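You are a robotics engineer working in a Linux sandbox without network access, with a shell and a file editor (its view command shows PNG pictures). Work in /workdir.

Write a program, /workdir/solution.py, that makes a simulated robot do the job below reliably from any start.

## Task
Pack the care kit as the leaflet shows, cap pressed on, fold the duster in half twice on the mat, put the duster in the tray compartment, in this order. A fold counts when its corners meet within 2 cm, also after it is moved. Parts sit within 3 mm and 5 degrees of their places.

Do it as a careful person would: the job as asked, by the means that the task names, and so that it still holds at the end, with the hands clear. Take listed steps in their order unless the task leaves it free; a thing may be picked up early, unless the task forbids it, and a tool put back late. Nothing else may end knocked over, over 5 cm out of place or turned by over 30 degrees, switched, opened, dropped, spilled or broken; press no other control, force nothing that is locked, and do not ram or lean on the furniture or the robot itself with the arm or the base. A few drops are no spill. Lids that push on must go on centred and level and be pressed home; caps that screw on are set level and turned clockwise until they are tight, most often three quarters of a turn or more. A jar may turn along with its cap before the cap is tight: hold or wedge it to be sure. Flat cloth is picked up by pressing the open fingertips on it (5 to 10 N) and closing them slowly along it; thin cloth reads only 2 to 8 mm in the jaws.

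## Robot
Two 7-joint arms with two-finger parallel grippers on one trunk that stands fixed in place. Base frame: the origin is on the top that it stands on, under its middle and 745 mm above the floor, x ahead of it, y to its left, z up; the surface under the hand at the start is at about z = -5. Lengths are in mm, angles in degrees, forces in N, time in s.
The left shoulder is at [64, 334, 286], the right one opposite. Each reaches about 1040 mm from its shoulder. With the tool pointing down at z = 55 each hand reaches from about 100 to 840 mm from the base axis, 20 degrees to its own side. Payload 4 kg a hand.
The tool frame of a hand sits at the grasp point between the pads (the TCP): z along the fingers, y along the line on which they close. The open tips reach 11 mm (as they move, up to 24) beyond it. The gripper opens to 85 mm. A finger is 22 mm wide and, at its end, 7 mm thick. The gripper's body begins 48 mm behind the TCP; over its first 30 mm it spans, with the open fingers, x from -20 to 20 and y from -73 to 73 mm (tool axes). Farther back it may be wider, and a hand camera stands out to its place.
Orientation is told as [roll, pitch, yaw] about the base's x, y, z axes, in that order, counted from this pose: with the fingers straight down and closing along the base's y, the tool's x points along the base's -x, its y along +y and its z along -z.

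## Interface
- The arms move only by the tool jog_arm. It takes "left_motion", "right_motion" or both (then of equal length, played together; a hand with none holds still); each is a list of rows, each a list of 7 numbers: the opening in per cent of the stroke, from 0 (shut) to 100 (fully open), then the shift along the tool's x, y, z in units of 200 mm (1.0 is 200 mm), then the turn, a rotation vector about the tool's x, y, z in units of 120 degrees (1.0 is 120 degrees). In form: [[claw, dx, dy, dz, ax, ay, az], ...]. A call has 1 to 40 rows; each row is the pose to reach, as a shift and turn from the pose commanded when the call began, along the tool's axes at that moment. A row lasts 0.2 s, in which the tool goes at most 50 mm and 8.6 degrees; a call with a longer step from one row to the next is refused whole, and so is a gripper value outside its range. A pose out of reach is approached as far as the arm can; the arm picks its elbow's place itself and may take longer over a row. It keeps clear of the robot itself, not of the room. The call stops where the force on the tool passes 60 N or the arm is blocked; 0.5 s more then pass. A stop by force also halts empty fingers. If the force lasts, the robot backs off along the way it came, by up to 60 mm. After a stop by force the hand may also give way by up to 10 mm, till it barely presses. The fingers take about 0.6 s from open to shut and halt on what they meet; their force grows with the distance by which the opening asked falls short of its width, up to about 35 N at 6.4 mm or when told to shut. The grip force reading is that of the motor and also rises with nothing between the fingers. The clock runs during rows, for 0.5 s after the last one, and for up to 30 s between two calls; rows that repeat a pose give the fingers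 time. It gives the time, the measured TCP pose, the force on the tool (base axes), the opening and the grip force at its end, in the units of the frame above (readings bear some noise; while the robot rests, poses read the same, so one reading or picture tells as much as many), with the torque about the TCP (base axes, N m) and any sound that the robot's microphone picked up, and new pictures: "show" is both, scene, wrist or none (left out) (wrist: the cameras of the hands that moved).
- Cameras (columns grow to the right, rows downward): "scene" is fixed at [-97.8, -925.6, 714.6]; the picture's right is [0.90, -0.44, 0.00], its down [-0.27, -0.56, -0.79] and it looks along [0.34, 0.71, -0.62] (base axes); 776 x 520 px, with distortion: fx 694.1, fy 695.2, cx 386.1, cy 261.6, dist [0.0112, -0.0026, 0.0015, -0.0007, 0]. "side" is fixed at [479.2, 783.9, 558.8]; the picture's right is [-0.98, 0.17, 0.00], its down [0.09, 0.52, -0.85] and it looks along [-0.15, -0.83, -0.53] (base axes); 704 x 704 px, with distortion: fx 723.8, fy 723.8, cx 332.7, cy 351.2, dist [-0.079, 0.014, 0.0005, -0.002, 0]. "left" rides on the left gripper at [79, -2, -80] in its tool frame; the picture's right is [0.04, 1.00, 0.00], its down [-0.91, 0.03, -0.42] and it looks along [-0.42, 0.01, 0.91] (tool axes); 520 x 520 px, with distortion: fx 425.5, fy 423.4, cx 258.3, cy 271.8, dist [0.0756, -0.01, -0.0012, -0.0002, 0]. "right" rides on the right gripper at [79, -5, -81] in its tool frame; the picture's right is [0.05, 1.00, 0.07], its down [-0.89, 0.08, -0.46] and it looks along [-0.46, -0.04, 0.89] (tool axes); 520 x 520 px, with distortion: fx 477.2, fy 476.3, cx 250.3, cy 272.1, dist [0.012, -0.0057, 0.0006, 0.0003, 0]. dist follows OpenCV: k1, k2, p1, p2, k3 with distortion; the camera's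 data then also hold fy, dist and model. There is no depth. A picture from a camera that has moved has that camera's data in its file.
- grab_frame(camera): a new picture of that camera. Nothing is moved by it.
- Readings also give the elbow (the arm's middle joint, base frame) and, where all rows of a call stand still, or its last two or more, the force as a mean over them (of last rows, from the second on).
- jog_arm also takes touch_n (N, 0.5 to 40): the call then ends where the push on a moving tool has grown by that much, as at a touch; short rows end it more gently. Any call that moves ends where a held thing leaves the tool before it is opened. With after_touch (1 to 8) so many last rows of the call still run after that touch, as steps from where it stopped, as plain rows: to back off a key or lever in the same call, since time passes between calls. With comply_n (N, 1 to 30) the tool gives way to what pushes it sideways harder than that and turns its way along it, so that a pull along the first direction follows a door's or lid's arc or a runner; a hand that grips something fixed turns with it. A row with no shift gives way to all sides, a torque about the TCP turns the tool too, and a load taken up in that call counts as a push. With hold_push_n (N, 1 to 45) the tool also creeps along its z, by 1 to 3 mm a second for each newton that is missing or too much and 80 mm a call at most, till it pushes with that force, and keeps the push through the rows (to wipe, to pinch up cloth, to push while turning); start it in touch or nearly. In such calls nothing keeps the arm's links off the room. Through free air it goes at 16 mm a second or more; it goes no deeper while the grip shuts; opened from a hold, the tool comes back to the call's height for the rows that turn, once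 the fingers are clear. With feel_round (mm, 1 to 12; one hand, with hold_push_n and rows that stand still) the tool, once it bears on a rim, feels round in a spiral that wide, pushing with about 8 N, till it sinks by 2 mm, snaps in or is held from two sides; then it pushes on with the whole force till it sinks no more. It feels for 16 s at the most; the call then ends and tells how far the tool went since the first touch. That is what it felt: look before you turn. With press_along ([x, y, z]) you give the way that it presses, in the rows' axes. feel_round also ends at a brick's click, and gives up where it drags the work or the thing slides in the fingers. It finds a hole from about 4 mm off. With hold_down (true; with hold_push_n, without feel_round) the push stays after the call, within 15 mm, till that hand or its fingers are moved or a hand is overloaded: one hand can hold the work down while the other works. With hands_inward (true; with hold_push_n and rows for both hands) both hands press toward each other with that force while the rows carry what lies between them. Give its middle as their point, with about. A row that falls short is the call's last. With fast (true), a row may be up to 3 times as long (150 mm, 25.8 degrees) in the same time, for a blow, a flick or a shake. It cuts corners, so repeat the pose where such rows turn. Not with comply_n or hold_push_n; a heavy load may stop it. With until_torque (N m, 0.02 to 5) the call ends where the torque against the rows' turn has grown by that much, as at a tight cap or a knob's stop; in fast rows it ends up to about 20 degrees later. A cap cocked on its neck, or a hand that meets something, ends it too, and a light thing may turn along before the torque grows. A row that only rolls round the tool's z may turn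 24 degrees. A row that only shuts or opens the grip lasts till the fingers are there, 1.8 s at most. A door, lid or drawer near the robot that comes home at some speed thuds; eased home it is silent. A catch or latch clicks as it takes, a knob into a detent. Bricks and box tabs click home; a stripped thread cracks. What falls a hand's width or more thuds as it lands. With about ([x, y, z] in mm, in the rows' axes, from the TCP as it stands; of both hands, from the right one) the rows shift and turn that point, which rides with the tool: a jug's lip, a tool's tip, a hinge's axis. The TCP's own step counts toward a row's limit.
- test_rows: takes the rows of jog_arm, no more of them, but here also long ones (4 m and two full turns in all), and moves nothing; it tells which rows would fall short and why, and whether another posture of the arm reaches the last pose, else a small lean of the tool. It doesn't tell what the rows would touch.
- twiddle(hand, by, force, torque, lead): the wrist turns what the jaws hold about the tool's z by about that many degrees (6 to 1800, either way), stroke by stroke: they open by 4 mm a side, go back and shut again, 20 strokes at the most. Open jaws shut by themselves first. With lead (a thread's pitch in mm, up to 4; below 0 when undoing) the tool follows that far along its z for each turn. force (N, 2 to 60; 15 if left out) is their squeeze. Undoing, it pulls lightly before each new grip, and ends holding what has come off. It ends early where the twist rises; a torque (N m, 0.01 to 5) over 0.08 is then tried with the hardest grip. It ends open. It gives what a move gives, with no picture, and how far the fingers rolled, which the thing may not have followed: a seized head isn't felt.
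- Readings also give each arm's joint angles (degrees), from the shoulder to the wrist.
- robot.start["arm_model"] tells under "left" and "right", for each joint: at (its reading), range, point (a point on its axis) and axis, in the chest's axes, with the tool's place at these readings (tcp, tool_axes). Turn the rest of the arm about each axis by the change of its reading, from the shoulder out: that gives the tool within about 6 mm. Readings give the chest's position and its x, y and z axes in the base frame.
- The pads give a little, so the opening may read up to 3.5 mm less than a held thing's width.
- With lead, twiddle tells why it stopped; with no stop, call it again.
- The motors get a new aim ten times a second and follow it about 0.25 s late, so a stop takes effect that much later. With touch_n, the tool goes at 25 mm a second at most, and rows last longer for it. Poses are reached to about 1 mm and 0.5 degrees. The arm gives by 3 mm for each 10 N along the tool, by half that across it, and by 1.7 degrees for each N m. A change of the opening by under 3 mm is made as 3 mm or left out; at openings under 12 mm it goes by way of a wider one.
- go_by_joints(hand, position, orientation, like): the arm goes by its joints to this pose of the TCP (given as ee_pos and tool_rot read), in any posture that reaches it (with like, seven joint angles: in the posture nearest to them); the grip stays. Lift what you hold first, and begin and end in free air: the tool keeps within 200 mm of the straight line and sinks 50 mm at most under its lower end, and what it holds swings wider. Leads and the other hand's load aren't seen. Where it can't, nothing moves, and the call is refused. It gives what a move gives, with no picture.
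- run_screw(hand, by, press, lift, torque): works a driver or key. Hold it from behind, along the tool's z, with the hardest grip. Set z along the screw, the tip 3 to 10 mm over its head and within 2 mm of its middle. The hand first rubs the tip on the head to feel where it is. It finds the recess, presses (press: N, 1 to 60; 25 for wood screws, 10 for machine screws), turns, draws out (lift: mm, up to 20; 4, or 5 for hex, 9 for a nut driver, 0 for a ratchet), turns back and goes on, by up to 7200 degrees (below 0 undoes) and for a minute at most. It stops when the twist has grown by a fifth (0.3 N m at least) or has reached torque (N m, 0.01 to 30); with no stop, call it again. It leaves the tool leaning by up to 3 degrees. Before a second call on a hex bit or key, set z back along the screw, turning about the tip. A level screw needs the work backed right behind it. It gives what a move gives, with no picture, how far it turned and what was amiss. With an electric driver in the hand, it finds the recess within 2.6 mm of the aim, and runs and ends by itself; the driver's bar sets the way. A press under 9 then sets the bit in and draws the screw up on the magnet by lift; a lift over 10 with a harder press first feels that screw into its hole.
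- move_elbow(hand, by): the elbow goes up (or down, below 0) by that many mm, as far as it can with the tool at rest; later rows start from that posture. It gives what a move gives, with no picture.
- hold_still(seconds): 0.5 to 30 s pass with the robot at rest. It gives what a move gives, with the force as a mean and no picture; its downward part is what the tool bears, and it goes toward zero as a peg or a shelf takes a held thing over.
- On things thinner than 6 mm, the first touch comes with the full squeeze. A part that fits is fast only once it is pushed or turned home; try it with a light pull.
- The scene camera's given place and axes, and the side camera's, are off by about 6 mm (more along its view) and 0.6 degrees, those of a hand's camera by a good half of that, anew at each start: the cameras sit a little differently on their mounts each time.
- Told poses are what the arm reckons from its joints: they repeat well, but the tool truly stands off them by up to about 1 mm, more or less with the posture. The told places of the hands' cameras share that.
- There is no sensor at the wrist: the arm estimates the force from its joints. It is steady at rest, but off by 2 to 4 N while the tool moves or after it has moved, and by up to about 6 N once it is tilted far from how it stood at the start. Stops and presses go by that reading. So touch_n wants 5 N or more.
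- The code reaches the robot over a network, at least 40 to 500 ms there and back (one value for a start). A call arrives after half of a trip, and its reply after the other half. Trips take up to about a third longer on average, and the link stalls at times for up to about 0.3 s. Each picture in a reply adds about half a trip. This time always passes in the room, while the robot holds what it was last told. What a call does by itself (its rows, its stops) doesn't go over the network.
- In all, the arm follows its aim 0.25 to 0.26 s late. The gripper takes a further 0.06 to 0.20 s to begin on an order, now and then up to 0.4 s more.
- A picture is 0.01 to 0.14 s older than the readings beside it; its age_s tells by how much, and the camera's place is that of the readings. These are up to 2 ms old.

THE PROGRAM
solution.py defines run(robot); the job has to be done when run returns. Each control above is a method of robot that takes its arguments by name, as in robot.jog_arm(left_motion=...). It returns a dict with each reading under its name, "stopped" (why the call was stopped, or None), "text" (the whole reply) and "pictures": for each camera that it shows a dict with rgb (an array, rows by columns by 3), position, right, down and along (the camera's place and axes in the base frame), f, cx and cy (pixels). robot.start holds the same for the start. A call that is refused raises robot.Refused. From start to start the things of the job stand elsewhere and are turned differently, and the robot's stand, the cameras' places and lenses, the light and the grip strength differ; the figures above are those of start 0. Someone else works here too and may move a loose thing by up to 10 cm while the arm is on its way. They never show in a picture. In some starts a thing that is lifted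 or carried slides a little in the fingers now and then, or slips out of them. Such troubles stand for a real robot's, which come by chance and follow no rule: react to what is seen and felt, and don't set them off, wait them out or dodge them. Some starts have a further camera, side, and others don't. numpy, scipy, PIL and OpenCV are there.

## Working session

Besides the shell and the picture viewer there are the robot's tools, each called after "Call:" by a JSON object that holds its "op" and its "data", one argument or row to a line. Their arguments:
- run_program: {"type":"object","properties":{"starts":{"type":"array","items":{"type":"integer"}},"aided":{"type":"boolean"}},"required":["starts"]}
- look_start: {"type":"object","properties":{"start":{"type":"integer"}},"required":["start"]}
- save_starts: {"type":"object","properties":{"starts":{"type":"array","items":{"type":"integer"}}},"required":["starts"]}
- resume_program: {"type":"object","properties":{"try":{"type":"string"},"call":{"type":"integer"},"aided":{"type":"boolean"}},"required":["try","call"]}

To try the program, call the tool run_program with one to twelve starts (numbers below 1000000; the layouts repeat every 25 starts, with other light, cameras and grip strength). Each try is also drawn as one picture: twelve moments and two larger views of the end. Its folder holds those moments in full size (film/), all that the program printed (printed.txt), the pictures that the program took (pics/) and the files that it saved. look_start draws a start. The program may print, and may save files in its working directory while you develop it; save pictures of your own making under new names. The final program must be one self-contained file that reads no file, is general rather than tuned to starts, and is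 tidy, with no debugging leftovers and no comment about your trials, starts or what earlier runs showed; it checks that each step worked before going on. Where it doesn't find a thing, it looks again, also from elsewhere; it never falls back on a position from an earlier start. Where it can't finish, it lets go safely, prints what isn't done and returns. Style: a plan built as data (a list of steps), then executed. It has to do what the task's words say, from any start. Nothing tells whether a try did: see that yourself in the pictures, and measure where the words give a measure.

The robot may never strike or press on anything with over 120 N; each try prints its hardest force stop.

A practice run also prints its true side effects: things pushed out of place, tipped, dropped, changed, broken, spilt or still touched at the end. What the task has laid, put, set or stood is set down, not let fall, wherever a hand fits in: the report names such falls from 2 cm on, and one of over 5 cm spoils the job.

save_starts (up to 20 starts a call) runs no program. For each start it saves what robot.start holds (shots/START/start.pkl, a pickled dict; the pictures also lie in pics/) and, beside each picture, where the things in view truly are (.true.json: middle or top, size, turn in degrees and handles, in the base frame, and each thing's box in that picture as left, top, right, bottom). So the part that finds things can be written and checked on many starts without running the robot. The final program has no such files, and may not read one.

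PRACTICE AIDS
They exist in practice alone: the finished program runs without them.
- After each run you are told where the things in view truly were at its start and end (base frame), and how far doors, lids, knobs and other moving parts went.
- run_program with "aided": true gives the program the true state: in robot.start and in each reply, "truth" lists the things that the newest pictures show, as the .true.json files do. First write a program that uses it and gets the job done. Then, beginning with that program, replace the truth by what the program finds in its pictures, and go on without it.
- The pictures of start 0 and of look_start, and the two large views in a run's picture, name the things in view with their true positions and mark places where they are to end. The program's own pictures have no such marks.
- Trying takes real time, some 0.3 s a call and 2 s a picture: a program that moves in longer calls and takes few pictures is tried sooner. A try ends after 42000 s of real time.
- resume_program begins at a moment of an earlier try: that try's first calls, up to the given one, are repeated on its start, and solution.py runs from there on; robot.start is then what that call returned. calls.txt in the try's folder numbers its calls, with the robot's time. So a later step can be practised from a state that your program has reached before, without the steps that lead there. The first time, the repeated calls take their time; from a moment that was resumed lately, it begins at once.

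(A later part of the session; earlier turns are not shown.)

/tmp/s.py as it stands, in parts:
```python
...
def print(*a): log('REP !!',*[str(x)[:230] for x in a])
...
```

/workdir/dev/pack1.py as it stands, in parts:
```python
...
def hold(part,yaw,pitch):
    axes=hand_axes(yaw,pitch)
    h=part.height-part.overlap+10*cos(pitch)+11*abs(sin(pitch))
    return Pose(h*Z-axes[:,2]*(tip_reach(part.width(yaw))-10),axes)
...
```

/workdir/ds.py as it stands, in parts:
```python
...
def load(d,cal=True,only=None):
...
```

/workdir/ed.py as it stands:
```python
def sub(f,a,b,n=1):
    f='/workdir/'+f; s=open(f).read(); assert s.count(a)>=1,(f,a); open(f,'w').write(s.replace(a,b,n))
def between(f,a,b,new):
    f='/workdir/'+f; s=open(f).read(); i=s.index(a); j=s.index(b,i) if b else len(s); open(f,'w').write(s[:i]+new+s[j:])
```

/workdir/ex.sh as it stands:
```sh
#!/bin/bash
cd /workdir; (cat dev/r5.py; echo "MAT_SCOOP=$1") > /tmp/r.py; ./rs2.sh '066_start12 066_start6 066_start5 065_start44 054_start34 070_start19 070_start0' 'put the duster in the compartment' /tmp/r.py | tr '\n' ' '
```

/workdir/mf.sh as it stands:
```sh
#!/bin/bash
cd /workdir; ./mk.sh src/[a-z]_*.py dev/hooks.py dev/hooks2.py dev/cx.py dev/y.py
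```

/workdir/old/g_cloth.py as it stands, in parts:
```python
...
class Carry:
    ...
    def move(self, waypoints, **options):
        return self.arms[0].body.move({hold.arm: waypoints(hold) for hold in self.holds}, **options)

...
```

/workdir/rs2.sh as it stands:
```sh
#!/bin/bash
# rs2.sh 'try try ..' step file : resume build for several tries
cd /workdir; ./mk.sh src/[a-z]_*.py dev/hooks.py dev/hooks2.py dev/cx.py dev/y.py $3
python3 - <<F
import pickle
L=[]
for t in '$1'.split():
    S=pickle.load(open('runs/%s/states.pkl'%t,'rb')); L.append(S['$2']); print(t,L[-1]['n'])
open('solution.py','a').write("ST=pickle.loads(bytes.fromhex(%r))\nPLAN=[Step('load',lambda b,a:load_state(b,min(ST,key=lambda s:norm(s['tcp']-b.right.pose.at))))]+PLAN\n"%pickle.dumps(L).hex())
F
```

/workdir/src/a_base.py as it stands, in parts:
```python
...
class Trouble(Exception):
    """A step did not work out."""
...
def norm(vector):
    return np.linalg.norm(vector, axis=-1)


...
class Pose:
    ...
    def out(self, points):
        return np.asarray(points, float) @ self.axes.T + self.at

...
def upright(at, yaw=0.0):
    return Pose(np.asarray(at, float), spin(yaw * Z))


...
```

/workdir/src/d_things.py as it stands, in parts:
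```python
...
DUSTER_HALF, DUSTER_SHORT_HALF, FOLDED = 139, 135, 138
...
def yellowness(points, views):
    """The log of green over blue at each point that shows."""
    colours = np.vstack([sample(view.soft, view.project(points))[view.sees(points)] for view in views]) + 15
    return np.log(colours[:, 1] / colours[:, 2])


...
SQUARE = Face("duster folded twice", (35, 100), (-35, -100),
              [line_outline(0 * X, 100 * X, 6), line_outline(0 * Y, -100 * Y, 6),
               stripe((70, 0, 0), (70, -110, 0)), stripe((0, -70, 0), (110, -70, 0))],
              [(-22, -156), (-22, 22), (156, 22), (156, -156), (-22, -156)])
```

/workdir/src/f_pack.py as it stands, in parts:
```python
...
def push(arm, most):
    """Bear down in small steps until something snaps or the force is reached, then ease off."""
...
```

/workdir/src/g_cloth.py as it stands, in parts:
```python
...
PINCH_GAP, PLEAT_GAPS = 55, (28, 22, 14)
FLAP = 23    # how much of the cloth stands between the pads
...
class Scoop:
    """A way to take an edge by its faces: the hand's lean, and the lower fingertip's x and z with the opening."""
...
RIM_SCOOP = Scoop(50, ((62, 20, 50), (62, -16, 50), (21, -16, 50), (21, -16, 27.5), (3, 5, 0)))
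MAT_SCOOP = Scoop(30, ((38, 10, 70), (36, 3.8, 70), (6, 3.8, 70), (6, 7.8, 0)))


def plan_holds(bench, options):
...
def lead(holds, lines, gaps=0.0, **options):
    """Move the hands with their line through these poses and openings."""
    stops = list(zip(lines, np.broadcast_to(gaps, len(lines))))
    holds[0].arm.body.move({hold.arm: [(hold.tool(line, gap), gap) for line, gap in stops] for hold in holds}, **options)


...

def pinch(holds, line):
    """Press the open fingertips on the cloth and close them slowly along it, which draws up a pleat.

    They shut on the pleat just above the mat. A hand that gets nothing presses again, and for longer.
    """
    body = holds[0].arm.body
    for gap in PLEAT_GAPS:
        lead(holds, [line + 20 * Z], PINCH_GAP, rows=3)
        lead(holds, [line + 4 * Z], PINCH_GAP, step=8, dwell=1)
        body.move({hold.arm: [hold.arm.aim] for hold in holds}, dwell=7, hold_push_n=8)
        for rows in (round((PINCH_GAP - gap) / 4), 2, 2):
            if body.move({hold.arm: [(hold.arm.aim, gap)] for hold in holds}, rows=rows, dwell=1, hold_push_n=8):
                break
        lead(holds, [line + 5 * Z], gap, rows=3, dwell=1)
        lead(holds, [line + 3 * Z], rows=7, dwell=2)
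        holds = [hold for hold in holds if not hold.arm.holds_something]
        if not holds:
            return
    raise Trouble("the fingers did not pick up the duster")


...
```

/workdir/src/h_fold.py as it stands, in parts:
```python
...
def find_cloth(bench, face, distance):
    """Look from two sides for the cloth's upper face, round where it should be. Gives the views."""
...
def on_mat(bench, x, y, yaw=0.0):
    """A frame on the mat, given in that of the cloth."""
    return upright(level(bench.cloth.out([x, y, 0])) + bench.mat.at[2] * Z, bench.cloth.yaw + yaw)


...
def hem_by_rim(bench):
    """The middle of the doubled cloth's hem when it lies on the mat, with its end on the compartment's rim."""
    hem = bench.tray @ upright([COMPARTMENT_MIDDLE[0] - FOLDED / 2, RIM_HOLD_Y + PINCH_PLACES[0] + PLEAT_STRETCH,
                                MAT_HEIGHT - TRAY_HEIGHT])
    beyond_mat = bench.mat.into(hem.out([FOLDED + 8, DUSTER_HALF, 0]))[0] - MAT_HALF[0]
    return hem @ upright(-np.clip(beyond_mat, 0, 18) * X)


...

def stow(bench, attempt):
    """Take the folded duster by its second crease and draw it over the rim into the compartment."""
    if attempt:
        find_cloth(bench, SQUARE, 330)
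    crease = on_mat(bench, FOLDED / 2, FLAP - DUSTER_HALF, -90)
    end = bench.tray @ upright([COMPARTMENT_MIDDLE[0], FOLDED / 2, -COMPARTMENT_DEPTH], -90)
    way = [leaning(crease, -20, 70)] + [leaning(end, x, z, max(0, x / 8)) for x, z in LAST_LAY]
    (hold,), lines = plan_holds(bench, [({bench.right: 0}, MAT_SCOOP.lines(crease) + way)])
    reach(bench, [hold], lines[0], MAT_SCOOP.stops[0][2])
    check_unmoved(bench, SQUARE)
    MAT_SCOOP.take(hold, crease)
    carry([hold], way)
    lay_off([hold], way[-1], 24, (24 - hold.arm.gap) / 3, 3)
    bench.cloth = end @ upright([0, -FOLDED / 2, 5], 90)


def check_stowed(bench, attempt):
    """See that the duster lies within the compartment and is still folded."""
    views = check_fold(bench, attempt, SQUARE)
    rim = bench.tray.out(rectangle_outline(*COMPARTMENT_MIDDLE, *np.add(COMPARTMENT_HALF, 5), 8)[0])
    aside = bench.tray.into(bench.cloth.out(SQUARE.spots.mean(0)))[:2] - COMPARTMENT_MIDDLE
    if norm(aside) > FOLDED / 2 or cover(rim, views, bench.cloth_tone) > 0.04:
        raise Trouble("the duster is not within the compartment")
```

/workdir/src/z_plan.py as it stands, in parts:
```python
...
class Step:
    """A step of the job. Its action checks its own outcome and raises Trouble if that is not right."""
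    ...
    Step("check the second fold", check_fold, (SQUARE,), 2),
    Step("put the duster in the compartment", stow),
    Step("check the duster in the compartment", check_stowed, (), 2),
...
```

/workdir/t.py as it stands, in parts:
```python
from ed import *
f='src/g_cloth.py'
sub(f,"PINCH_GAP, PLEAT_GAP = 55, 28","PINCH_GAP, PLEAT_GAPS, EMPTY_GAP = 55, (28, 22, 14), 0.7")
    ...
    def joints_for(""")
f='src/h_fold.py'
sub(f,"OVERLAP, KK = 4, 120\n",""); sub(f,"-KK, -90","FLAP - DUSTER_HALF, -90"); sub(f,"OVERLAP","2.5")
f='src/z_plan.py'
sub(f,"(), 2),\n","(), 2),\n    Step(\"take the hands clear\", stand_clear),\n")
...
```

```bash
cd /workdir && python3 - <<'E'
from ed import *
between('src/g_cloth.py','def pinch(','        for rows in (round','''def press_on(holds, line):
    """Press the open fingertips on the cloth; once more, if a finger folds in under the push."""
    for _ in range(4):
        lead(holds, [line + 20 * Z], PINCH_GAP, rows=3)
        lead(holds, [line + 4 * Z], PINCH_GAP, step=8, dwell=1)
        holds[0].arm.body.move({hold.arm: [hold.arm.aim] for hold in holds}, dwell=7, hold_push_n=8)
        if all(hold.arm.gap > PINCH_GAP - 2 for hold in holds):
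            return
    raise Trouble("the fingertips do not stand square on the duster")


def pinch(holds, line):
    """Close the fingertips slowly along the cloth, which draws up a pleat.

    They shut on the pleat just above the mat. A hand that gets nothing presses again, and for longer.
    """
    body = holds[0].arm.body
    for gap in PLEAT_GAPS:
        press_on(holds, line)
''')
sub('src/h_fold.py','crease = on_mat(bench, FOLDED / 2, FLAP - DUSTER_HALF, -90)','crease = on_mat(bench, FOLDED / 2, FLAP - DUSTER_HALF, -90) + -1.2 * attempt * Z')
E
cat > dev/r7.py <<'E'
def exp(bench,a):
    bench.cloth = hem_by_rim(bench) @ upright([-3, DUSTER_HALF, 5])
    v=find_cloth(bench,SQUARE,330); bench.cloth_tone=np.median(yellowness(bench.cloth.out(SQUARE.spots), v))
PLAN=[Step('exp',exp,(),1)]+PLAN[-3:]
E
./rs2.sh 070_start19 'put the duster in the compartment' dev/r7.py
```

```text
070_start19 77
```

Call:
{"op": "resume_program", "data": {
  "try": "070_start19",
  "call": 77,
  "aided": true
}}

```text
start 19: the program ran to its end; ended at 313 s after 68 calls; force stops 0; side effects: none; picture: runs/075_start19/film.png
truly, at the start (base frame, mm): small wax tin middle [415.0, -424.0, 5.0], turned 115.0 degrees; cork block middle [595.0, -327.0, 8.0], turned -140.0 degrees; oil bottle middle [173.0, -186.0, 33.0], turned -149.0 degrees; wax brush middle [275.0, -368.0, 40.0], turned -87.0 degrees; beech wax stick middle [425.0, -359.0, 25.0], turned -87.0 degrees; walnut wax stick middle [325.0, -365.0, 25.0], turned -87.0 degrees; white wax stick middle [375.0, -362.0, 25.0], turned -87.0 degrees; bottle cap middle [131.0, -292.0, 0.0], turned 50.0 degrees; duster middle [356.0, 205.0, -4.0], its own corners [[196.0, 313.0, -5.0], [244.0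, 47.0, -5.0], [517.0, 96.0, -5.0], [469.0, 363.0, -5.0]], 99% lying open; mat top [366.0, 188.0, -6.0], turned -87.0 degrees; tray compartment top [460.0, -106.0, -3.0], turned -86.0 degrees; leaflet middle [669.0, -18.0, 124.0], turned -87.0 degrees; wooden tray middle [390.0, -112.0, 6.0], turned -86.0 degrees
truly, at the end (base frame, mm): small wax tin middle [415.0, -424.0, 5.0], turned 115.0 degrees; cork block middle [595.0, -327.0, 8.0], turned -140.0 degrees; oil bottle middle [173.0, -186.0, 33.0], turned -149.0 degrees; wax brush middle [275.0, -368.0, 40.0], turned -87.0 degrees; beech wax stick middle [425.0, -359.0, 25.0], turned -87.0 degrees; walnut wax stick middle [325.0, -365.0, 25.0], turned -87.0 degrees; white wax stick middle [375.0, -362.0, 25.0], turned -87.0 degrees; bottle cap middle [131.0, -292.0, 0.0], turned 50.0 degrees; duster middle [467.0, -76.0, 5.0], its own corners [[416.0, -12.0, 36.0], [420.0, -12.0, 38.0], [404.0, -32.0, 7.0], [416.0, -14.0, 28.0]], 27% lying open; mat top [366.0, 188.0, -6.0], turned -87.0 degrees; tray compartment top [460.0, -106.0, -3.0], turned -86.0 degrees
```

```bash
cd /workdir && grep 'REP' runs/075_start19/log.txt | cut -c1-170; python3 - <<'E'
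import pickle
D=pickle.load(open('/workdir/runs/075_start19/data.pkl','rb')); print([(i-len(D),d['tag'].split('/')[-1]) for i,d in enumerate(D)])
E
grep -B7 'PIC right stow/take' runs/075_start19/log.txt | cut -c1-125 | tail -16
```

```text
REP STEP load #2
REP STEP exp #2
REP > twice 13 [[1,-2],[-1,1],[1,-5],[11,-3]] d [1,2] s0.73 y0.87/-0.42
REP STEP put the duster in the compartment #10
REP !! put the duster in the compartment: the fingers do not hold the duster
REP > twice 15 [[0,-2],[-1,1],[1,-5],[9,-10]] d [1,10] s0.74 y0.87/-0.42 scoop 0.0
REP !! put the duster in the compartment: the fingers do not hold the duster
REP > twice 16 [[0,-3],[-2,1],[0,-6],[8,-12]] d [0,12] s0.74 y0.87/-0.42 scoop 0.0
REP STEP check the duster in the compartment #58
REP > twice 40 [[6,-11],[10,-10],[-3,-32],[6,-13]] d [30,40] s0.41 y0.85/0.21 scoop 0.8
REP STEP take the hands clear #66
REP END
[(-16, '__init__'), (-15, '__init__'), (-14, 'find_cloth'), (-13, 'find_cloth'), (-12, 'check_unmoved'), (-11, 'take'), (-10, 'find_cloth'), (-9, 'find_cloth'), (-8, 'check_unmoved'), (-7, 'take'), (-6, 'find_cloth'), (-5, 'find_cloth'), (-4, 'check_unmoved'), (-3, 'take'), (-2, 'find_cloth'), (-1, 'find_cloth')]
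#31 t246.9 jog r  [438.9, 111.1, 89.4] [-30.2, 0.0, -175.5] F [1.5, 0.1, -1.1] gap 70.4 0.0 q [34, 42, -3, 98, -48, 32, 8] 
#32 PIC right stow/check_unmoved
#33 t248.1 jog r  [439.7, 110.7, 33.7] [-30.3, -0.1, -175.5] F [2.0, 0.3, 0.4] gap 70.4 0.1 q [32, 49, -6, 99, -54, 26, 16] 
#34 t249.1 jog r  [439.0, 113.1, 29.1] [-30.2, 0.0, -175.6] F [2.0, -0.4, 2.5] gap 70.4 0.1 q [32, 49, -7, 99, -54, 26, 17] 
#35 t250.8 jog r  [437.0, 141.1, 28.9] [-29.7, 0.0, -175.7] F [0.7, -4.2, 4.0] gap 70.8 2.5 q [37, 50, -4, 95, -52, 27, 12] 
#36 t254.0 jog r  [439.5, 108.9, 21.5] [-30.1, 0.0, -175.6] F [2.4, 0.5, -0.1] gap 0.0 32.5 q [31, 50, -8, 99, -54, 24, 18] 
#37 PIC right stow/take
--
#48 t273.6 go_ r  [437.0, 122.1, 113.2] [-30.2, 0.0, -176.5] F [0.9, 0.4, 0.3] gap 70.0 0.1 q [36, 40, -2, 96, -45, 34, 2] 
#49 t274.5 jog r  [436.5, 122.1, 87.5] [-30.2, 0.0, -176.4] F [0.1, -0.1, 0.2] gap 70.0 0.2 q [35, 43, -4, 97, -47, 31, 5] 
#50 PIC right stow/check_unmoved
#51 t275.8 jog r  [436.8, 122.3, 33.3] [-30.2, 0.0, -176.4] F [1.6, -0.9, 1.0] gap 70.0 0.1 q [32, 49, -9, 98, -50, 24, 12] 
#52 t276.8 jog r  [436.4, 123.3, 28.4] [-29.8, 0.0, -176.5] F [-0.7, -2.6, 5.4] gap 70.4 1.7 q [32, 50, -9, 98, -50, 24, 11] 
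#53 t278.5 jog r  [435.4, 153.0, 28.8] [-29.5, 0.0, -176.6] F [0.7, -5.4, 4.9] gap 70.4 3.3 q [37, 51, -6, 94, -49, 25, 6] 
#54 t281.6 jog r  [436.2, 120.7, 21.5] [-30.0, 0.2, -176.4] F [1.1, 3.4, 2.3] gap 0.8 37.7 q [31, 50, -9, 98, -52, 22, 14] 
#55 PIC right stow/take
```

```bash
cd /workdir && ./ex.sh 'Scoop(18, ((38, 9, 70), (36, 2.3, 70), (12, 2.3, 70), (12, 3.3, 0)))'
```

```text
066_start12 76 066_start6 74 066_start5 74 065_start44 460 054_start34 464 070_start19 77 070_start0 77 
```

Call:
{"op": "resume_program", "data": {
  "try": "070_start19",
  "call": 77,
  "aided": true
}}

```text
start 19: the program ran to its end; ended at 252 s after 30 calls; force stops 0; side effects: none; picture: runs/076_start19/film.png
truly, at the start (base frame, mm): small wax tin middle [415.0, -424.0, 5.0], turned 115.0 degrees; cork block middle [595.0, -327.0, 8.0], turned -140.0 degrees; oil bottle middle [173.0, -186.0, 33.0], turned -149.0 degrees; wax brush middle [275.0, -368.0, 40.0], turned -87.0 degrees; beech wax stick middle [425.0, -359.0, 25.0], turned -87.0 degrees; walnut wax stick middle [325.0, -365.0, 25.0], turned -87.0 degrees; white wax stick middle [375.0, -362.0, 25.0], turned -87.0 degrees; bottle cap middle [131.0, -292.0, 0.0], turned 50.0 degrees; duster middle [356.0, 205.0, -4.0], its own corners [[196.0, 313.0, -5.0], [244.0, 47.0, -5.0], [517.0, 96.0, -5.0], [469.0, 363.0, -5.0]], 99% lying open; mat top [366.0, 188.0, -6.0], turned -87.0 degrees; tray compartment top [460.0, -106.0, -3.0], turned -86.0 degrees; leaflet middle [669.0, -18.0, 124.0], turned -87.0 degrees; wooden tray middle [390.0, -112.0, 6.0], turned -86.0 degrees
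truly, at the end (base frame, mm): small wax tin middle [415.0, -424.0, 5.0], turned 115.0 degrees; cork block middle [595.0, -327.0, 8.0], turned -140.0 degrees; oil bottle middle [173.0, -186.0, 33.0], turned -149.0 degrees; wax brush middle [275.0, -368.0, 40.0], turned -87.0 degrees; beech wax stick middle [425.0, -359.0, 25.0], turned -87.0 degrees; walnut wax stick middle [325.0, -365.0, 25.0], turned -87.0 degrees; white wax stick middle [375.0, -362.0, 25.0], turned -87.0 degrees; bottle cap middle [131.0, -292.0, 0.0], turned 50.0 degrees; duster middle [461.0, -108.0, 3.0], its own corners [[391.0, -55.0, -1.0], [391.0, -54.0, 0.0], [391.0, -57.0, 0.0], [401.0, -29.0, -2.0]], 26% lying open; mat top [366.0, 188.0, -6.0], turned -87.0 degrees; tray compartment top [460.0, -106.0, -3.0], turned -86.0 degrees; wooden tray middle [390.0, -112.0, 6.0], turned -86.0 degrees; leaflet middle [669.0, -18.0, 124.0], turned -87.0 degrees
```

```bash
cd /workdir && grep 'REP [>!]' runs/076_start19/log.txt | cut -c1-170; grep -B3 'PIC right.*take' runs/076_start19/log.txt | cut -c1-105; python3 - <<'E'
import pickle,cv2,numpy as np
o=[]
for r in('075_start19','076_start19','073_start47'):
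    D=pickle.load(open(f'/workdir/runs/{r}/data.pkl','rb')); i=[i for i,d in enumerate(D) if 'stow/check_unmoved' in d['tag']][0]
    o+=[cv2.resize(cv2.imdecode(D[j]['pic']['rgb'],1)[...,::-1],(300,300),interpolation=cv2.INTER_AREA) for j in (i,i+1)[r[2]=='6':]]
cv2.imwrite('/workdir/v/m.png',np.hstack(o))
E
```

```text
REP > twice 13 [[1,-2],[-1,1],[1,-5],[11,-3]] d [1,2] s0.73 y0.87/-0.42
REP > twice 30 [[1,0],[1,1],[1,-2],[13,25]] d [4,-13] s0.65 y0.88/0.23 scoop 2.8
#16 t222.9 jog r  [438.4, 108.8, 22.6] [-17.9, 0.1, -175.7] F [0.0, 1.0, -0.2] gap 70.0 0.0 q [40, 49, -3
#17 t224.4 jog r  [437.1, 133.0, 22.7] [-17.9, 0.1, -175.7] F [0.2, 0.3, 0.0] gap 70.0 0.3 q [43, 50, -1,
#18 t227.6 jog r  [439.2, 97.5, 21.3] [-18.2, 0.0, -175.7] F [-0.1, 1.4, 3.5] gap 2.8 36.8 q [38, 49, -4,
#19 PIC right exp/stow/take
```

View /workdir/v/m.png

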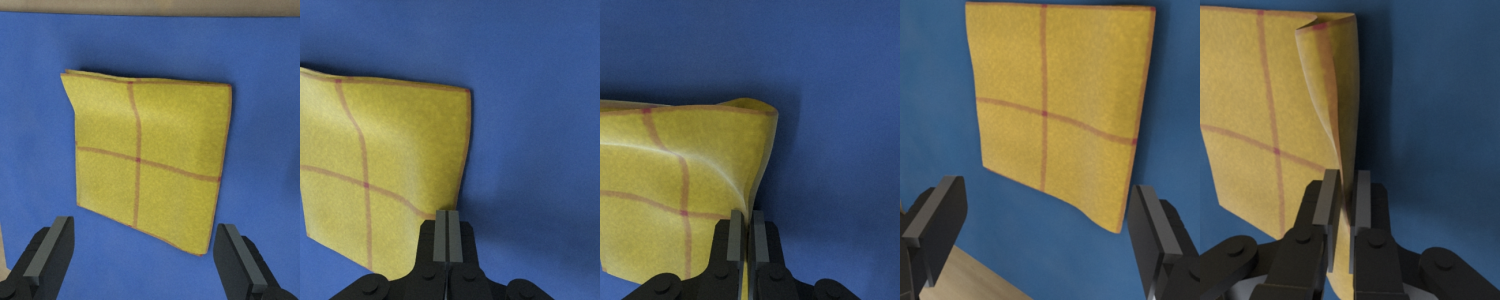

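```bash
cd /workdir && ./ex.sh 'Scoop(24, ((38, 9, 70), (36, 3, 70), (8, 3, 70), (8, 4, 0)))' >/dev/null
```

```text
(no output)
```

Call:
{"op": "resume_program", "data": {
  "try": "070_start19",
  "call": 77,
  "aided": true
}}

```text
start 19: the program ran to its end; ended at 229 s after 20 calls; force stops 0; side effects: none; picture: runs/077_start19/film.png
truly, at the start (base frame, mm): small wax tin middle [415.0, -424.0, 5.0], turned 115.0 degrees; cork block middle [595.0, -327.0, 8.0], turned -140.0 degrees; oil bottle middle [173.0, -186.0, 33.0], turned -149.0 degrees; wax brush middle [275.0, -368.0, 40.0], turned -87.0 degrees; beech wax stick middle [425.0, -359.0, 25.0], turned -87.0 degrees; walnut wax stick middle [325.0, -365.0, 25.0], turned -87.0 degrees; white wax stick middle [375.0, -362.0, 25.0], turned -87.0 degrees; bottle cap middle [131.0, -292.0, 0.0], turned 50.0 degrees; duster middle [356.0, 205.0, -4.0], its own corners [[196.0, 313.0, -5.0], [244.0, 47.0, -5.0], [517.0, 96.0, -5.0], [469.0, 363.0, -5.0]], 99% lying open; mat top [366.0, 188.0, -6.0], turned -87.0 degrees; tray compartment top [460.0, -106.0, -3.0], turned -86.0 degrees; leaflet middle [669.0, -18.0, 124.0], turned -87.0 degrees; wooden tray middle [390.0, -112.0, 6.0], turned -86.0 degrees
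truly, at the end (base frame, mm): small wax tin middle [415.0, -424.0, 5.0], turned 115.0 degrees; cork block middle [595.0, -327.0, 8.0], turned -140.0 degrees; oil bottle middle [173.0, -186.0, 33.0], turned -149.0 degrees; wax brush middle [275.0, -368.0, 40.0], turned -87.0 degrees; beech wax stick middle [425.0, -359.0, 25.0], turned -87.0 degrees; walnut wax stick middle [325.0, -365.0, 25.0], turned -87.0 degrees; white wax stick middle [375.0, -362.0, 25.0], turned -87.0 degrees; bottle cap middle [131.0, -292.0, 0.0], turned 50.0 degrees; duster middle [432.0, 174.0, -3.0], its own corners [[362.0, 235.0, -4.0], [360.0, 238.0, -3.0], [362.0, 232.0, -2.0], [370.0, 227.0, -5.0]], 27% lying open; mat top [366.0, 188.0, -6.0], turned -87.0 degrees; tray compartment top [460.0, -106.0, -3.0], turned -86.0 degrees; leaflet middle [669.0, -18.0, 124.0], turned -87.0 degrees; wooden tray middle [390.0, -112.0, 6.0], turned -86.0 degrees
```

```bash
cd /workdir && grep 'REP [>!]' runs/077_start19/log.txt | cut -c1-170; grep -B2 'PIC right.*take' runs/077_start19/log.txt | cut -c1-105
```

```text
REP > twice 13 [[0,-2],[-1,1],[1,-5],[10,-3]] d [1,2] s0.73 y0.87/-0.43
REP !! exp: the fingers do not hold the duster
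REP !! Not done: exp
#17 t223.8 jog r  [436.4, 133.5, 26.5] [-24.0, 0.0, -175.9] F [1.2, -0.1, 0.4] gap 70.0 0.2 q [38, 50, -4
#18 t226.9 jog r  [439.6, 98.5, 20.3] [-23.9, 0.1, -175.9] F [2.0, -0.7, 0.5] gap 0.0 28.0 q [34, 49, -7,
#19 PIC right exp/stow/take
```

```bash
cd /workdir && python3 - <<'E'
from ed import *
sub('src/h_fold.py',' + -1.2 * attempt * Z','')
sub('src/g_cloth.py','''(6, 7.8, 0)))
''','''(6, 7.8, 0)))
LOW_SCOOP = Scoop(18, ((38, 9, 70), (36, 2.3, 70), (12, 2.3, 70), (12, 3.3, 0)))    # for a crease that lies flat
''')
s=open('src/h_fold.py').read(); i=s.index('def stow('); j=s.index('def check_stowed')
body=s[i:j].replace('MAT_SCOOP','scoop').replace('    crease = on_mat','    scoop = MAT_SCOOP if attempt < 2 else LOW_SCOOP\n    crease = on_mat')
open('src/h_fold.py','w').write(s[:i]+body+s[j:])
sub('src/h_fold.py','norm(aside) > FOLDED / 2','abs(aside).max() > FOLDED / 4')
sub('src/z_plan.py','compartment", stow),','compartment", stow, (), 4),')
E
./mf.sh; cp -r src old/src_078
```

```text
(no output)
```

Call:
{"op": "run_program", "data": {
  "starts": [53,54,55,56,57,58,61,62,65,66,67,69],
  "aided": true
}}

```text
start 53: the program ran to its end; ended at 789 s after 450 calls; force stops 0; side effects: none; picture: runs/078_start53/film.png
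truly, at the start (base frame, mm): small wax tin middle [231.0, -447.0, 11.0], turned 121.0 degrees; cork block middle [536.0, -396.0, 14.0], turned 16.0 degrees; oil bottle middle [305.0, -275.0, 39.0], turned -171.0 degrees; wax brush middle [423.0, -360.0, 46.0], turned -83.0 degrees; beech wax stick middle [274.0, -377.0, 31.0], turned -83.0 degrees; walnut wax stick middle [373.0, -366.0, 31.0], turned -83.0 degrees; white wax stick middle [323.0, -371.0, 31.0], turned -83.0 degrees; bottle cap middle [156.0, -240.0, 6.0], turned 165.0 degrees; duster middle [333.0, 204.0, 1.0], its own corners [[160.0, 289.0, 1.0], [243.0, 32.0, 1.0], [507.0, 117.0, 1.0], [424.0, 375.0, 1.0]], 99% lying open; mat top [334.0, 184.0, 0.0], turned -83.0 degrees; tray compartment top [448.0, -114.0, 3.0], turned -80.0 degrees; leaflet middle [649.0, 14.0, 130.0], turned -83.0 degrees; wooden tray middle [379.0, -126.0, 12.0], turned -80.0 degrees
truly, at the end (base frame, mm): small wax tin middle [303.0, -77.0, 27.0], turned -130.0 degrees; cork block middle [324.0, -138.0, 26.0], turned 100.0 degrees; oil bottle middle [331.0, -200.0, 45.0], turned -120.0 degrees; wax brush middle [239.0, -80.0, 48.0], turned -20.0 degrees; beech wax stick middle [247.0, -125.0, 33.0], turned -29.0 degrees; walnut wax stick middle [255.0, -170.0, 33.0], turned -31.0 degrees; white wax stick middle [262.0, -215.0, 33.0], turned -40.0 degrees; bottle cap middle [331.0, -200.0, 84.0], turned 157.0 degrees; duster middle [448.0, -119.0, 7.0], its own corners [[379.0, -57.0, 5.0], [380.0, -50.0, 6.0], [367.0, -82.0, 4.0], [381.0, -60.0, 4.0]], 28% lying open; mat top [334.0, 184.0, 0.0], turned -83.0 degrees; tray compartment top [448.0, -114.0, 3.0], turned -80.0 degrees

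start 54: the program ran to its end; ended at 960 s after 545 calls; force stops 0; side effects: none; picture: runs/078_start54/film.png
truly, at the start (base frame, mm): small wax tin middle [421.0, -529.0, 5.0], turned 125.0 degrees; cork block middle [170.0, -346.0, 8.0], turned 2.0 degrees; oil bottle middle [520.0, -363.0, 33.0], turned 131.0 degrees; wax brush middle [351.0, -398.0, 40.0], turned -86.0 degrees; beech wax stick middle [401.0, -395.0, 25.0], turned -86.0 degrees; walnut wax stick middle [301.0, -402.0, 25.0], turned -86.0 degrees; white wax stick middle [251.0, -405.0, 25.0], turned -86.0 degrees; bottle cap middle [361.0, -294.0, -1.0], turned -158.0 degrees; duster middle [326.0, 177.0, -5.0], its own corners [[166.0, 286.0, -6.0], [212.0, 20.0, -6.0], [486.0, 67.0, -6.0], [439.0, 334.0, -6.0]], 99% lying open; mat top [338.0, 152.0, -6.0], turned -86.0 degrees; tray compartment top [425.0, -163.0, -3.0], turned -86.0 degrees; leaflet middle [636.0, -44.0, 123.0], turned -88.0 degrees; wooden tray middle [355.0, -167.0, 6.0], turned -86.0 degrees
truly, at the end (base frame, mm): small wax tin middle [284.0, -112.0, 21.0], turned -163.0 degrees; cork block middle [299.0, -174.0, 20.0], turned 94.0 degrees; oil bottle middle [299.0, -237.0, 39.0], turned -175.0 degrees; wax brush middle [220.0, -107.0, 42.0], turned -26.0 degrees; beech wax stick middle [224.0, -153.0, 27.0], turned -36.0 degrees; walnut wax stick middle [226.0, -199.0, 27.0], turned -27.0 degrees; white wax stick middle [230.0, -246.0, 27.0], turned -36.0 degrees; bottle cap middle [299.0, -237.0, 77.0], turned 129.0 degrees; duster middle [422.0, -155.0, 0.0], its own corners [[352.0, -77.0, -1.0], [352.0, -109.0, 0.0], [352.0, -111.0, 1.0], [354.0, -85.0, -3.0]], 29% lying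 open; mat top [338.0, 152.0, -6.0], turned -86.0 degrees; tray compartment top [425.0, -163.0, -3.0], turned -86.0 degrees

start 55: the program ran to its end; ended at 1114 s after 520 calls; force stops 0; side effects: none; picture: runs/078_start55/film.png
truly, at the start (base frame, mm): small wax tin middle [502.0, -208.0, 12.0], turned 178.0 degrees; cork block middle [349.0, -372.0, 15.0], turned -129.0 degrees; oil bottle middle [574.0, -225.0, 40.0], turned 164.0 degrees; wax brush middle [331.0, -317.0, 47.0], turned -84.0 degrees; beech wax stick middle [381.0, -312.0, 32.0], turned -84.0 degrees; walnut wax stick middle [282.0, -322.0, 32.0], turned -84.0 degrees; white wax stick middle [431.0, -306.0, 32.0], turned -84.0 degrees; bottle cap middle [258.0, -371.0, 6.0], turned 93.0 degrees; duster middle [331.0, 259.0, 2.0], its own corners [[161.0, 352.0, 1.0], [233.0, 91.0, 1.0], [501.0, 165.0, 1.0], [429.0, 427.0, 1.0]], 99% lying open; mat top [346.0, 238.0, 1.0], turned -84.0 degrees; tray compartment top [446.0, -64.0, 4.0], turned -81.0 degrees; leaflet middle [660.0, 66.0, 131.0], turned -84.0 degrees; wooden tray middle [377.0, -75.0, 13.0], turned -81.0 degrees
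truly, at the end (base frame, mm): small wax tin middle [302.0, -26.0, 28.0], turned 146.0 degrees; cork block middle [322.0, -87.0, 27.0], turned 99.0 degrees; oil bottle middle [329.0, -150.0, 46.0], turned -147.0 degrees; wax brush middle [238.0, -28.0, 49.0], turned -33.0 degrees; beech wax stick middle [245.0, -72.0, 34.0], turned -32.0 degrees; walnut wax stick middle [252.0, -118.0, 34.0], turned -32.0 degrees; white wax stick middle [259.0, -163.0, 34.0], turned -52.0 degrees; bottle cap middle [329.0, -150.0, 85.0], turned -147.0 degrees; duster middle [443.0, -61.0, 7.0], its own corners [[370.0, -2.0, 6.0], [371.0, 0.0, 6.0], [368.0, -17.0, 7.0], [370.0, -5.0, 4.0]], 27% lying open; mat top [346.0, 238.0, 1.0], turned -84.0 degrees; tray compartment top [446.0, -64.0, 4.0], turned -81.0 degrees

start 56: the program ran to its end; ended at 909 s after 470 calls; force stops 0; side effects: none; picture: runs/078_start56/film.png
truly, at the start (base frame, mm): small wax tin middle [122.0, -623.0, 7.0], turned -41.0 degrees; cork block middle [447.0, -633.0, 10.0], turned -60.0 degrees; oil bottle middle [256.0, -679.0, 35.0], turned -60.0 degrees; wax brush middle [382.0, -582.0, 42.0], turned -92.0 degrees; beech wax stick middle [232.0, -578.0, 27.0], turned -92.0 degrees; walnut wax stick middle [332.0, -581.0, 27.0], turned -92.0 degrees; white wax stick middle [282.0, -579.0, 27.0], turned -92.0 degrees; bottle cap middle [562.0, -585.0, 2.0], turned 167.0 degrees; duster middle [356.0, -42.0, -2.0], its own corners [[204.0, 78.0, -3.0], [231.0, -191.0, -3.0], [507.0, -164.0, -3.0], [481.0, 106.0, -3.0]], 99% lying open; mat top [375.0, -32.0, -4.0], turned -92.0 degrees; tray compartment top [432.0, -382.0, -1.0], turned -93.0 degrees; leaflet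 middle [662.0, -246.0, 126.0], turned -92.0 degrees; wooden tray middle [362.0, -378.0, 8.0], turned -93.0 degrees
truly, at the end (base frame, mm): small wax tin middle [299.0, -314.0, 23.0], turned 43.0 degrees; cork block middle [306.0, -378.0, 22.0], turned -93.0 degrees; oil bottle middle [299.0, -441.0, 41.0], turned -63.0 degrees; wax brush middle [236.0, -302.0, 44.0], turned -13.0 degrees; beech wax stick middle [234.0, -348.0, 29.0], turned -43.0 degrees; walnut wax stick middle [232.0, -394.0, 29.0], turned -93.0 degrees; white wax stick middle [229.0, -441.0, 29.0], turned -83.0 degrees; bottle cap middle [299.0, -441.0, 80.0], turned 171.0 degrees; duster middle [428.0, -377.0, 2.0], its own corners [[367.0, -310.0, 1.0], [365.0, -306.0, 2.0], [369.0, -306.0, 3.0], [367.0, -317.0, 0.0]], 26% lying open; mat top [375.0, -32.0, -4.0], turned -92.0 degrees; tray compartment top [432.0, -382.0, -1.0], turned -93.0 degrees

start 57: the program ran to its end; ended at 927 s after 473 calls; force stops 0; side effects: none; picture: runs/078_start57/film.png
truly, at the start (base frame, mm): small wax tin middle [237.0, -485.0, 5.0], turned 178.0 degrees; cork block middle [141.0, -407.0, 8.0], turned 171.0 degrees; oil bottle middle [282.0, -328.0, 33.0], turned 82.0 degrees; wax brush middle [314.0, -399.0, 40.0], turned -84.0 degrees; beech wax stick middle [265.0, -404.0, 25.0], turned -84.0 degrees; walnut wax stick middle [414.0, -389.0, 25.0], turned -84.0 degrees; white wax stick middle [364.0, -394.0, 25.0], turned -84.0 degrees; bottle cap middle [397.0, -294.0, 0.0], turned 71.0 degrees; duster middle [328.0, 136.0, -5.0], its own corners [[173.0, 252.0, -5.0], [208.0, -16.0, -5.0], [483.0, 19.0, -5.0], [448.0, 288.0, -5.0]], 100% lying open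; mat top [332.0, 156.0, -6.0], turned -84.0 degrees; tray compartment top [429.0, -149.0, -3.0], turned -85.0 degrees; leaflet middle [645.0, -18.0, 124.0], turned -84.0 degrees; wooden tray middle [359.0, -155.0, 6.0], turned -85.0 degrees
truly, at the end (base frame, mm): small wax tin middle [288.0, -101.0, 21.0], turned -101.0 degrees; cork block middle [304.0, -163.0, 20.0], turned -85.0 degrees; oil bottle middle [306.0, -226.0, 39.0], turned 147.0 degrees; wax brush middle [224.0, -98.0, 42.0], turned -15.0 degrees; beech wax stick middle [228.0, -143.0, 27.0], turned -25.0 degrees; walnut wax stick middle [232.0, -189.0, 27.0], turned -25.0 degrees; white wax stick middle [236.0, -235.0, 27.0], turned -46.0 degrees; bottle cap middle [306.0, -226.0, 79.0], turned 37.0 degrees; duster middle [428.0, -153.0, 0.0], its own corners [[356.0, -94.0, -1.0], [357.0, -92.0, -1.0], [357.0, -97.0, 0.0], [356.0, -98.0, -2.0]], 27% lying open; mat top [332.0, 156.0, -6.0], turned -84.0 degrees; tray compartment top [429.0, -149.0, -3.0], turned -85.0 degrees

start 58: the program ran to its end; ended at 1137 s after 571 calls; force stops 0; side effects: none; picture: runs/078_start58/film.png
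truly, at the start (base frame, mm): small wax tin middle [415.0, -442.0, 8.0], turned 125.0 degrees; cork block middle [124.0, -414.0, 11.0], turned -153.0 degrees; oil bottle middle [373.0, -249.0, 36.0], turned -129.0 degrees; wax brush middle [315.0, -349.0, 43.0], turned -86.0 degrees; beech wax stick middle [365.0, -346.0, 28.0], turned -86.0 degrees; walnut wax stick middle [265.0, -352.0, 28.0], turned -86.0 degrees; white wax stick middle [414.0, -342.0, 28.0], turned -86.0 degrees; bottle cap middle [658.0, -276.0, 3.0], turned -31.0 degrees; duster middle [357.0, 227.0, -2.0], its own corners [[186.0, 318.0, -2.0], [261.0, 58.0, -2.0], [528.0, 135.0, -2.0], [453.0, 395.0, -2.0]], 99% lying open; mat top [352.0, 205.0, -3.0], turned -86.0 degrees; tray compartment top [445.0, -99.0, 0.0], turned -85.0 degrees; leaflet middle [659.0, 20.0, 127.0], turned -86.0 degrees; wooden tray middle [375.0, -105.0, 9.0], turned -85.0 degrees
truly, at the end (base frame, mm): small wax tin middle [304.0, -51.0, 24.0], turned -156.0 degrees; cork block middle [319.0, -112.0, 23.0], turned 95.0 degrees; oil bottle middle [321.0, -175.0, 42.0], turned -84.0 degrees; wax brush middle [239.0, -47.0, 45.0], turned -24.0 degrees; beech wax stick middle [244.0, -92.0, 30.0], turned -24.0 degrees; walnut wax stick middle [248.0, -138.0, 30.0], turned -34.0 degrees; white wax stick middle [252.0, -184.0, 30.0], turned -39.0 degrees; bottle cap middle [321.0, -175.0, 81.0], turned -7.0 degrees; duster middle [445.0, -99.0, 3.0], its own corners [[377.0, -32.0, 2.0], [379.0, -30.0, 3.0], [374.0, -49.0, 3.0], [378.0, -37.0, 1.0]], 26% lying open; mat top [352.0, 205.0, -3.0], turned -86.0 degrees; tray compartment top [445.0, -98.0, 0.0], turned -85.0 degrees

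start 61: the program ran to its end; ended at 1573 s after 796 calls; force stops 0; side effects: ck bottle on the floor; picture: runs/078_start61/film.png
truly, at the start (base frame, mm): small wax tin middle [157.0, -412.0, 13.0], turned -25.0 degrees; cork block middle [260.0, -516.0, 16.0], turned -180.0 degrees; oil bottle middle [401.0, -535.0, 41.0], turned -59.0 degrees; wax brush middle [425.0, -431.0, 48.0], turned -86.0 degrees; beech wax stick middle [375.0, -435.0, 33.0], turned -86.0 degrees; walnut wax stick middle [276.0, -442.0, 33.0], turned -86.0 degrees; white wax stick middle [325.0, -439.0, 33.0], turned -86.0 degrees; bottle cap middle [596.0, -407.0, 7.0], turned 150.0 degrees; duster middle [351.0, 134.0, 3.0], its own corners [[195.0, 248.0, 2.0], [233.0, -20.0, 2.0], [508.0, 19.0, 2.0], [470.0, 287.0, 2.0]], 99% lying open; mat top [358.0, 116.0, 2.0], turned -86.0 degrees; tray compartment top [445.0, -186.0, 5.0], turned -86.0 degrees; leaflet middle [666.0, -66.0, 131.0], turned -86.0 degrees; wooden tray middle [375.0, -191.0, 14.0], turned -86.0 degrees
truly, at the end (base frame, mm): small wax tin middle [306.0, -134.0, 29.0], turned 41.0 degrees; cork block middle [317.0, -196.0, 28.0], turned -90.0 degrees; oil bottle middle [337.0, -966.0, -725.0], turned -5.0 degrees; wax brush middle [425.0, -431.0, 48.0], turned -86.0 degrees; beech wax stick middle [375.0, -435.0, 33.0], turned -97.0 degrees; walnut wax stick middle [276.0, -442.0, 33.0], turned -86.0 degrees; white wax stick middle [326.0, -439.0, 33.0], turned -83.0 degrees; bottle cap middle [596.0, -407.0, 7.0], turned 150.0 degrees; duster middle [351.0, 134.0, 3.0], its own corners [[195.0, 248.0, 2.0], [233.0, -20.0, 2.0], [508.0, 19.0, 2.0], [470.0, 287.0, 2.0]],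 99% lying open; mat top [358.0, 116.0, 2.0], turned -86.0 degrees; tray compartment top [442.0, -193.0, 5.0], turned -90.0 degrees

start 62: the program ran to its end; ended at 979 s after 508 calls; force stops 0; side effects: none; picture: runs/078_start62/film.png
truly, at the start (base frame, mm): small wax tin middle [677.0, -493.0, 12.0], turned -166.0 degrees; cork block middle [427.0, -532.0, 15.0], turned -44.0 degrees; oil bottle middle [730.0, -245.0, 40.0], turned -137.0 degrees; wax brush middle [602.0, -433.0, 47.0], turned -43.0 degrees; beech wax stick middle [670.0, -360.0, 32.0], turned -43.0 degrees; walnut wax stick middle [636.0, -397.0, 32.0], turned -43.0 degrees; white wax stick middle [568.0, -470.0, 32.0], turned -43.0 degrees; bottle cap middle [778.0, -207.0, 7.0], turned -150.0 degrees; duster middle [266.0, -37.0, 2.0], its own corners [[75.0, -70.0, 2.0], [293.0, -229.0, 2.0], [458.0, -6.0, 2.0], [239.0, 155.0, 2.0]], 99% lying open; mat top [248.0, -6.0, 1.0], turned -43.0 degrees; tray compartment top [532.0, -178.0, 4.0], turned -41.0 degrees; leaflet middle [598.0, 72.0, 131.0], turned -43.0 degrees; wooden tray middle [485.0, -230.0, 13.0], turned -41.0 degrees
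truly, at the end (base frame, mm): small wax tin middle [397.0, -240.0, 28.0], turned -139.0 degrees; cork block middle [451.0, -274.0, 27.0], turned -42.0 degrees; oil bottle middle [496.0, -318.0, 46.0], turned -159.0 degrees; wax brush middle [347.0, -282.0, 49.0], turned -22.0 degrees; beech wax stick middle [382.0, -312.0, 34.0], turned -40.0 degrees; walnut wax stick middle [417.0, -342.0, 34.0], turned -52.0 degrees; white wax stick middle [451.0, -374.0, 34.0], turned -52.0 degrees; bottle cap middle [496.0, -318.0, 85.0], turned -166.0 degrees; duster middle [537.0, -179.0, 7.0], its own corners [[443.0, -184.0, 6.0], [445.0, -179.0, 6.0], [449.0, -184.0, 7.0], [445.0, -186.0, 5.0]], 27% lying open; mat top [248.0, -6.0, 1.0], turned -43.0 degrees; tray compartment top [532.0, -178.0, 4.0], turned -41.0 degrees

start 65: the program ran to its end; ended at 1008 s after 483 calls; force stops 0; side effects: none; picture: runs/078_start65/film.png
truly, at the start (base frame, mm): small wax tin middle [273.0, -333.0, 6.0], turned -3.0 degrees; cork block middle [442.0, -377.0, 9.0], turned 138.0 degrees; oil bottle middle [611.0, -395.0, 34.0], turned 23.0 degrees; wax brush middle [394.0, -405.0, 41.0], turned -87.0 degrees; beech wax stick middle [244.0, -413.0, 26.0], turned -87.0 degrees; walnut wax stick middle [344.0, -408.0, 26.0], turned -87.0 degrees; white wax stick middle [294.0, -411.0, 26.0], turned -87.0 degrees; bottle cap middle [86.0, -409.0, 0.0], turned -18.0 degrees; duster middle [336.0, 127.0, -4.0], its own corners [[183.0, 246.0, -5.0], [212.0, -23.0, -5.0], [488.0, 6.0, -5.0], [460.0, 276.0, -5.0]], 100% lying open; mat top [337.0, 143.0, -5.0], turned -87.0 degrees; tray compartment top [426.0, -170.0, -2.0], turned -87.0 degrees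; wooden tray middle [356.0, -174.0, 7.0], turned -87.0 degrees; leaflet middle [641.0, -42.0, 124.0], turned -87.0 degrees
truly, at the end (base frame, mm): small wax tin middle [288.0, -117.0, 22.0], turned 72.0 degrees; cork block middle [300.0, -180.0, 21.0], turned -87.0 degrees; oil bottle middle [299.0, -242.0, 40.0], turned 86.0 degrees; wax brush middle [223.0, -111.0, 43.0], turned -17.0 degrees; beech wax stick middle [225.0, -157.0, 28.0], turned -16.0 degrees; walnut wax stick middle [227.0, -202.0, 28.0], turned -35.0 degrees; white wax stick middle [229.0, -248.0, 28.0], turned -47.0 degrees; bottle cap middle [299.0, -242.0, 78.0], turned 97.0 degrees; duster middle [421.0, -169.0, 0.0], its own corners [[352.0, -109.0, -1.0], [348.0, -110.0, 0.0], [348.0, -114.0, 1.0], [352.0, -111.0, -2.0]], 26% lying open; mat top [337.0, 143.0, -5.0], turned -87.0 degrees; tray compartment top [426.0, -170.0, -2.0], turned -87.0 degrees

start 66: the program ran to its end; ended at 823 s after 478 calls; force stops 0; side effects: none; picture: runs/078_start66/film.png
truly, at the start (base frame, mm): small wax tin middle [210.0, -667.0, 11.0], turned 131.0 degrees; cork block middle [379.0, -515.0, 14.0], turned 151.0 degrees; oil bottle middle [508.0, -544.0, 39.0], turned -63.0 degrees; wax brush middle [237.0, -578.0, 46.0], turned -91.0 degrees; beech wax stick middle [337.0, -580.0, 31.0], turned -91.0 degrees; walnut wax stick middle [387.0, -580.0, 31.0], turned -91.0 degrees; white wax stick middle [287.0, -579.0, 31.0], turned -91.0 degrees; bottle cap middle [109.0, -485.0, 5.0], turned 130.0 degrees; duster middle [362.0, -45.0, 1.0], its own corners [[204.0, 66.0, 0.0], [246.0, -201.0, 0.0], [520.0, -158.0, 0.0], [478.0, 110.0, 0.0]], 99% lying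 open; mat top [368.0, -30.0, 0.0], turned -91.0 degrees; tray compartment top [430.0, -341.0, 3.0], turned -91.0 degrees; leaflet middle [652.0, -207.0, 129.0], turned -92.0 degrees
truly, at the end (base frame, mm): small wax tin middle [295.0, -279.0, 27.0], turned -150.0 degrees; cork block middle [304.0, -342.0, 26.0], turned 89.0 degrees; oil bottle middle [299.0, -405.0, 45.0], turned -93.0 degrees; wax brush middle [231.0, -269.0, 48.0], turned -1.0 degrees; beech wax stick middle [231.0, -315.0, 33.0], turned -51.0 degrees; walnut wax stick middle [229.0, -361.0, 33.0], turned -61.0 degrees; white wax stick middle [230.0, -407.0, 33.0], turned -80.0 degrees; bottle cap middle [299.0, -405.0, 83.0], turned 179.0 degrees; duster middle [427.0, -338.0, 6.0], its own corners [[370.0, -260.0, 4.0], [370.0, -261.0, 6.0], [346.0, -300.0, 3.0], [372.0, -268.0, 3.0]], 29% lying open; mat top [368.0, -30.0, 0.0], turned -91.0 degrees; tray compartment top [430.0, -341.0, 3.0], turned -91.0 degrees

start 67: the program ran to its end; ended at 913 s after 505 calls; force stops 0; side effects: none; picture: runs/078_start67/film.png
truly, at the start (base frame, mm): small wax tin middle [362.0, -279.0, 13.0], turned -70.0 degrees; cork block middle [126.0, -159.0, 16.0], turned 98.0 degrees; oil bottle middle [475.0, -290.0, 41.0], turned -133.0 degrees; wax brush middle [374.0, -348.0, 48.0], turned -86.0 degrees; beech wax stick middle [274.0, -355.0, 33.0], turned -86.0 degrees; walnut wax stick middle [423.0, -345.0, 33.0], turned -86.0 degrees; white wax stick middle [324.0, -352.0, 33.0], turned -86.0 degrees; bottle cap middle [318.0, -412.0, 7.0], turned 109.0 degrees; duster middle [370.0, 222.0, 3.0], its own corners [[208.0, 327.0, 2.0], [260.0, 62.0, 2.0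], [533.0, 115.0, 2.0], [480.0, 381.0, 2.0]], 99% lying open; mat top [361.0, 202.0, 2.0], turned -86.0 degrees; tray compartment top [451.0, -114.0, 5.0], turned -82.0 degrees; leaflet middle [662.0, 32.0, 131.0], turned -87.0 degrees; wooden tray middle [381.0, -124.0, 14.0], turned -82.0 degrees
truly, at the end (base frame, mm): small wax tin middle [308.0, -74.0, 29.0], turned -81.0 degrees; cork block middle [327.0, -135.0, 28.0], turned 98.0 degrees; oil bottle middle [332.0, -198.0, 47.0], turned -85.0 degrees; wax brush middle [243.0, -75.0, 50.0], turned -21.0 degrees; beech wax stick middle [250.0, -121.0, 35.0], turned -31.0 degrees; walnut wax stick middle [257.0, -165.0, 35.0], turned -31.0 degrees; white wax stick middle [263.0, -211.0, 35.0], turned -51.0 degrees; bottle cap middle [332.0, -198.0, 85.0], turned -166.0 degrees; duster middle [448.0, -119.0, 7.0], its own corners [[376.0, -60.0, 6.0], [376.0, -60.0, 7.0], [375.0, -66.0, 8.0], [377.0, -62.0, 5.0]], 26% lying open; mat top [361.0, 202.0, 2.0], turned -86.0 degrees; tray compartment top [451.0, -114.0, 5.0], turned -82.0 degrees

start 69: the program ran to its end; ended at 939 s after 530 calls; force stops 0; side effects: none; picture: runs/078_start69/film.png
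truly, at the start (base frame, mm): small wax tin middle [415.0, -424.0, 5.0], turned 115.0 degrees; cork block middle [595.0, -327.0, 8.0], turned -140.0 degrees; oil bottle middle [173.0, -186.0, 33.0], turned -149.0 degrees; wax brush middle [275.0, -368.0, 40.0], turned -87.0 degrees; beech wax stick middle [425.0, -359.0, 25.0], turned -87.0 degrees; walnut wax stick middle [325.0, -365.0, 25.0], turned -87.0 degrees; white wax stick middle [375.0, -362.0, 25.0], turned -87.0 degrees; bottle cap middle [131.0, -292.0, 0.0], turned 50.0 degrees; duster middle [356.0, 205.0, -4.0], its own corners [[196.0, 313.0, -5.0], [244.0, 47.0, -5.0], [517.0, 96.0, -5.0], [469.0, 363.0, -5.0]], 99% lying open; mat top [366.0, 188.0, -6.0], turned -87.0 degrees; tray compartment top [460.0, -106.0, -3.0], turned -86.0 degrees; leaflet middle [669.0, -18.0, 124.0], turned -87.0 degrees; wooden tray middle [390.0, -112.0, 6.0], turned -86.0 degrees
truly, at the end (base frame, mm): small wax tin middle [320.0, -56.0, 21.0], turned -142.0 degrees; cork block middle [334.0, -119.0, 20.0], turned -85.0 degrees; oil bottle middle [335.0, -183.0, 39.0], turned -145.0 degrees; wax brush middle [255.0, -52.0, 42.0], turned -26.0 degrees; beech wax stick middle [259.0, -99.0, 27.0], turned -36.0 degrees; walnut wax stick middle [262.0, -144.0, 27.0], turned -36.0 degrees; white wax stick middle [265.0, -190.0, 27.0], turned -46.0 degrees; bottle cap middle [335.0, -183.0, 78.0], turned 73.0 degrees; duster middle [456.0, -106.0, 0.0], its own corners [[383.0, -46.0, -1.0], [382.0, -44.0, 0.0], [389.0, -48.0, 1.0], [387.0, -53.0, -2.0]], 27% lying open; mat top [366.0, 188.0, -6.0], turned -87.0 degrees; tray compartment top [460.0, -106.0, -3.0], turned -86.0 degrees
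```

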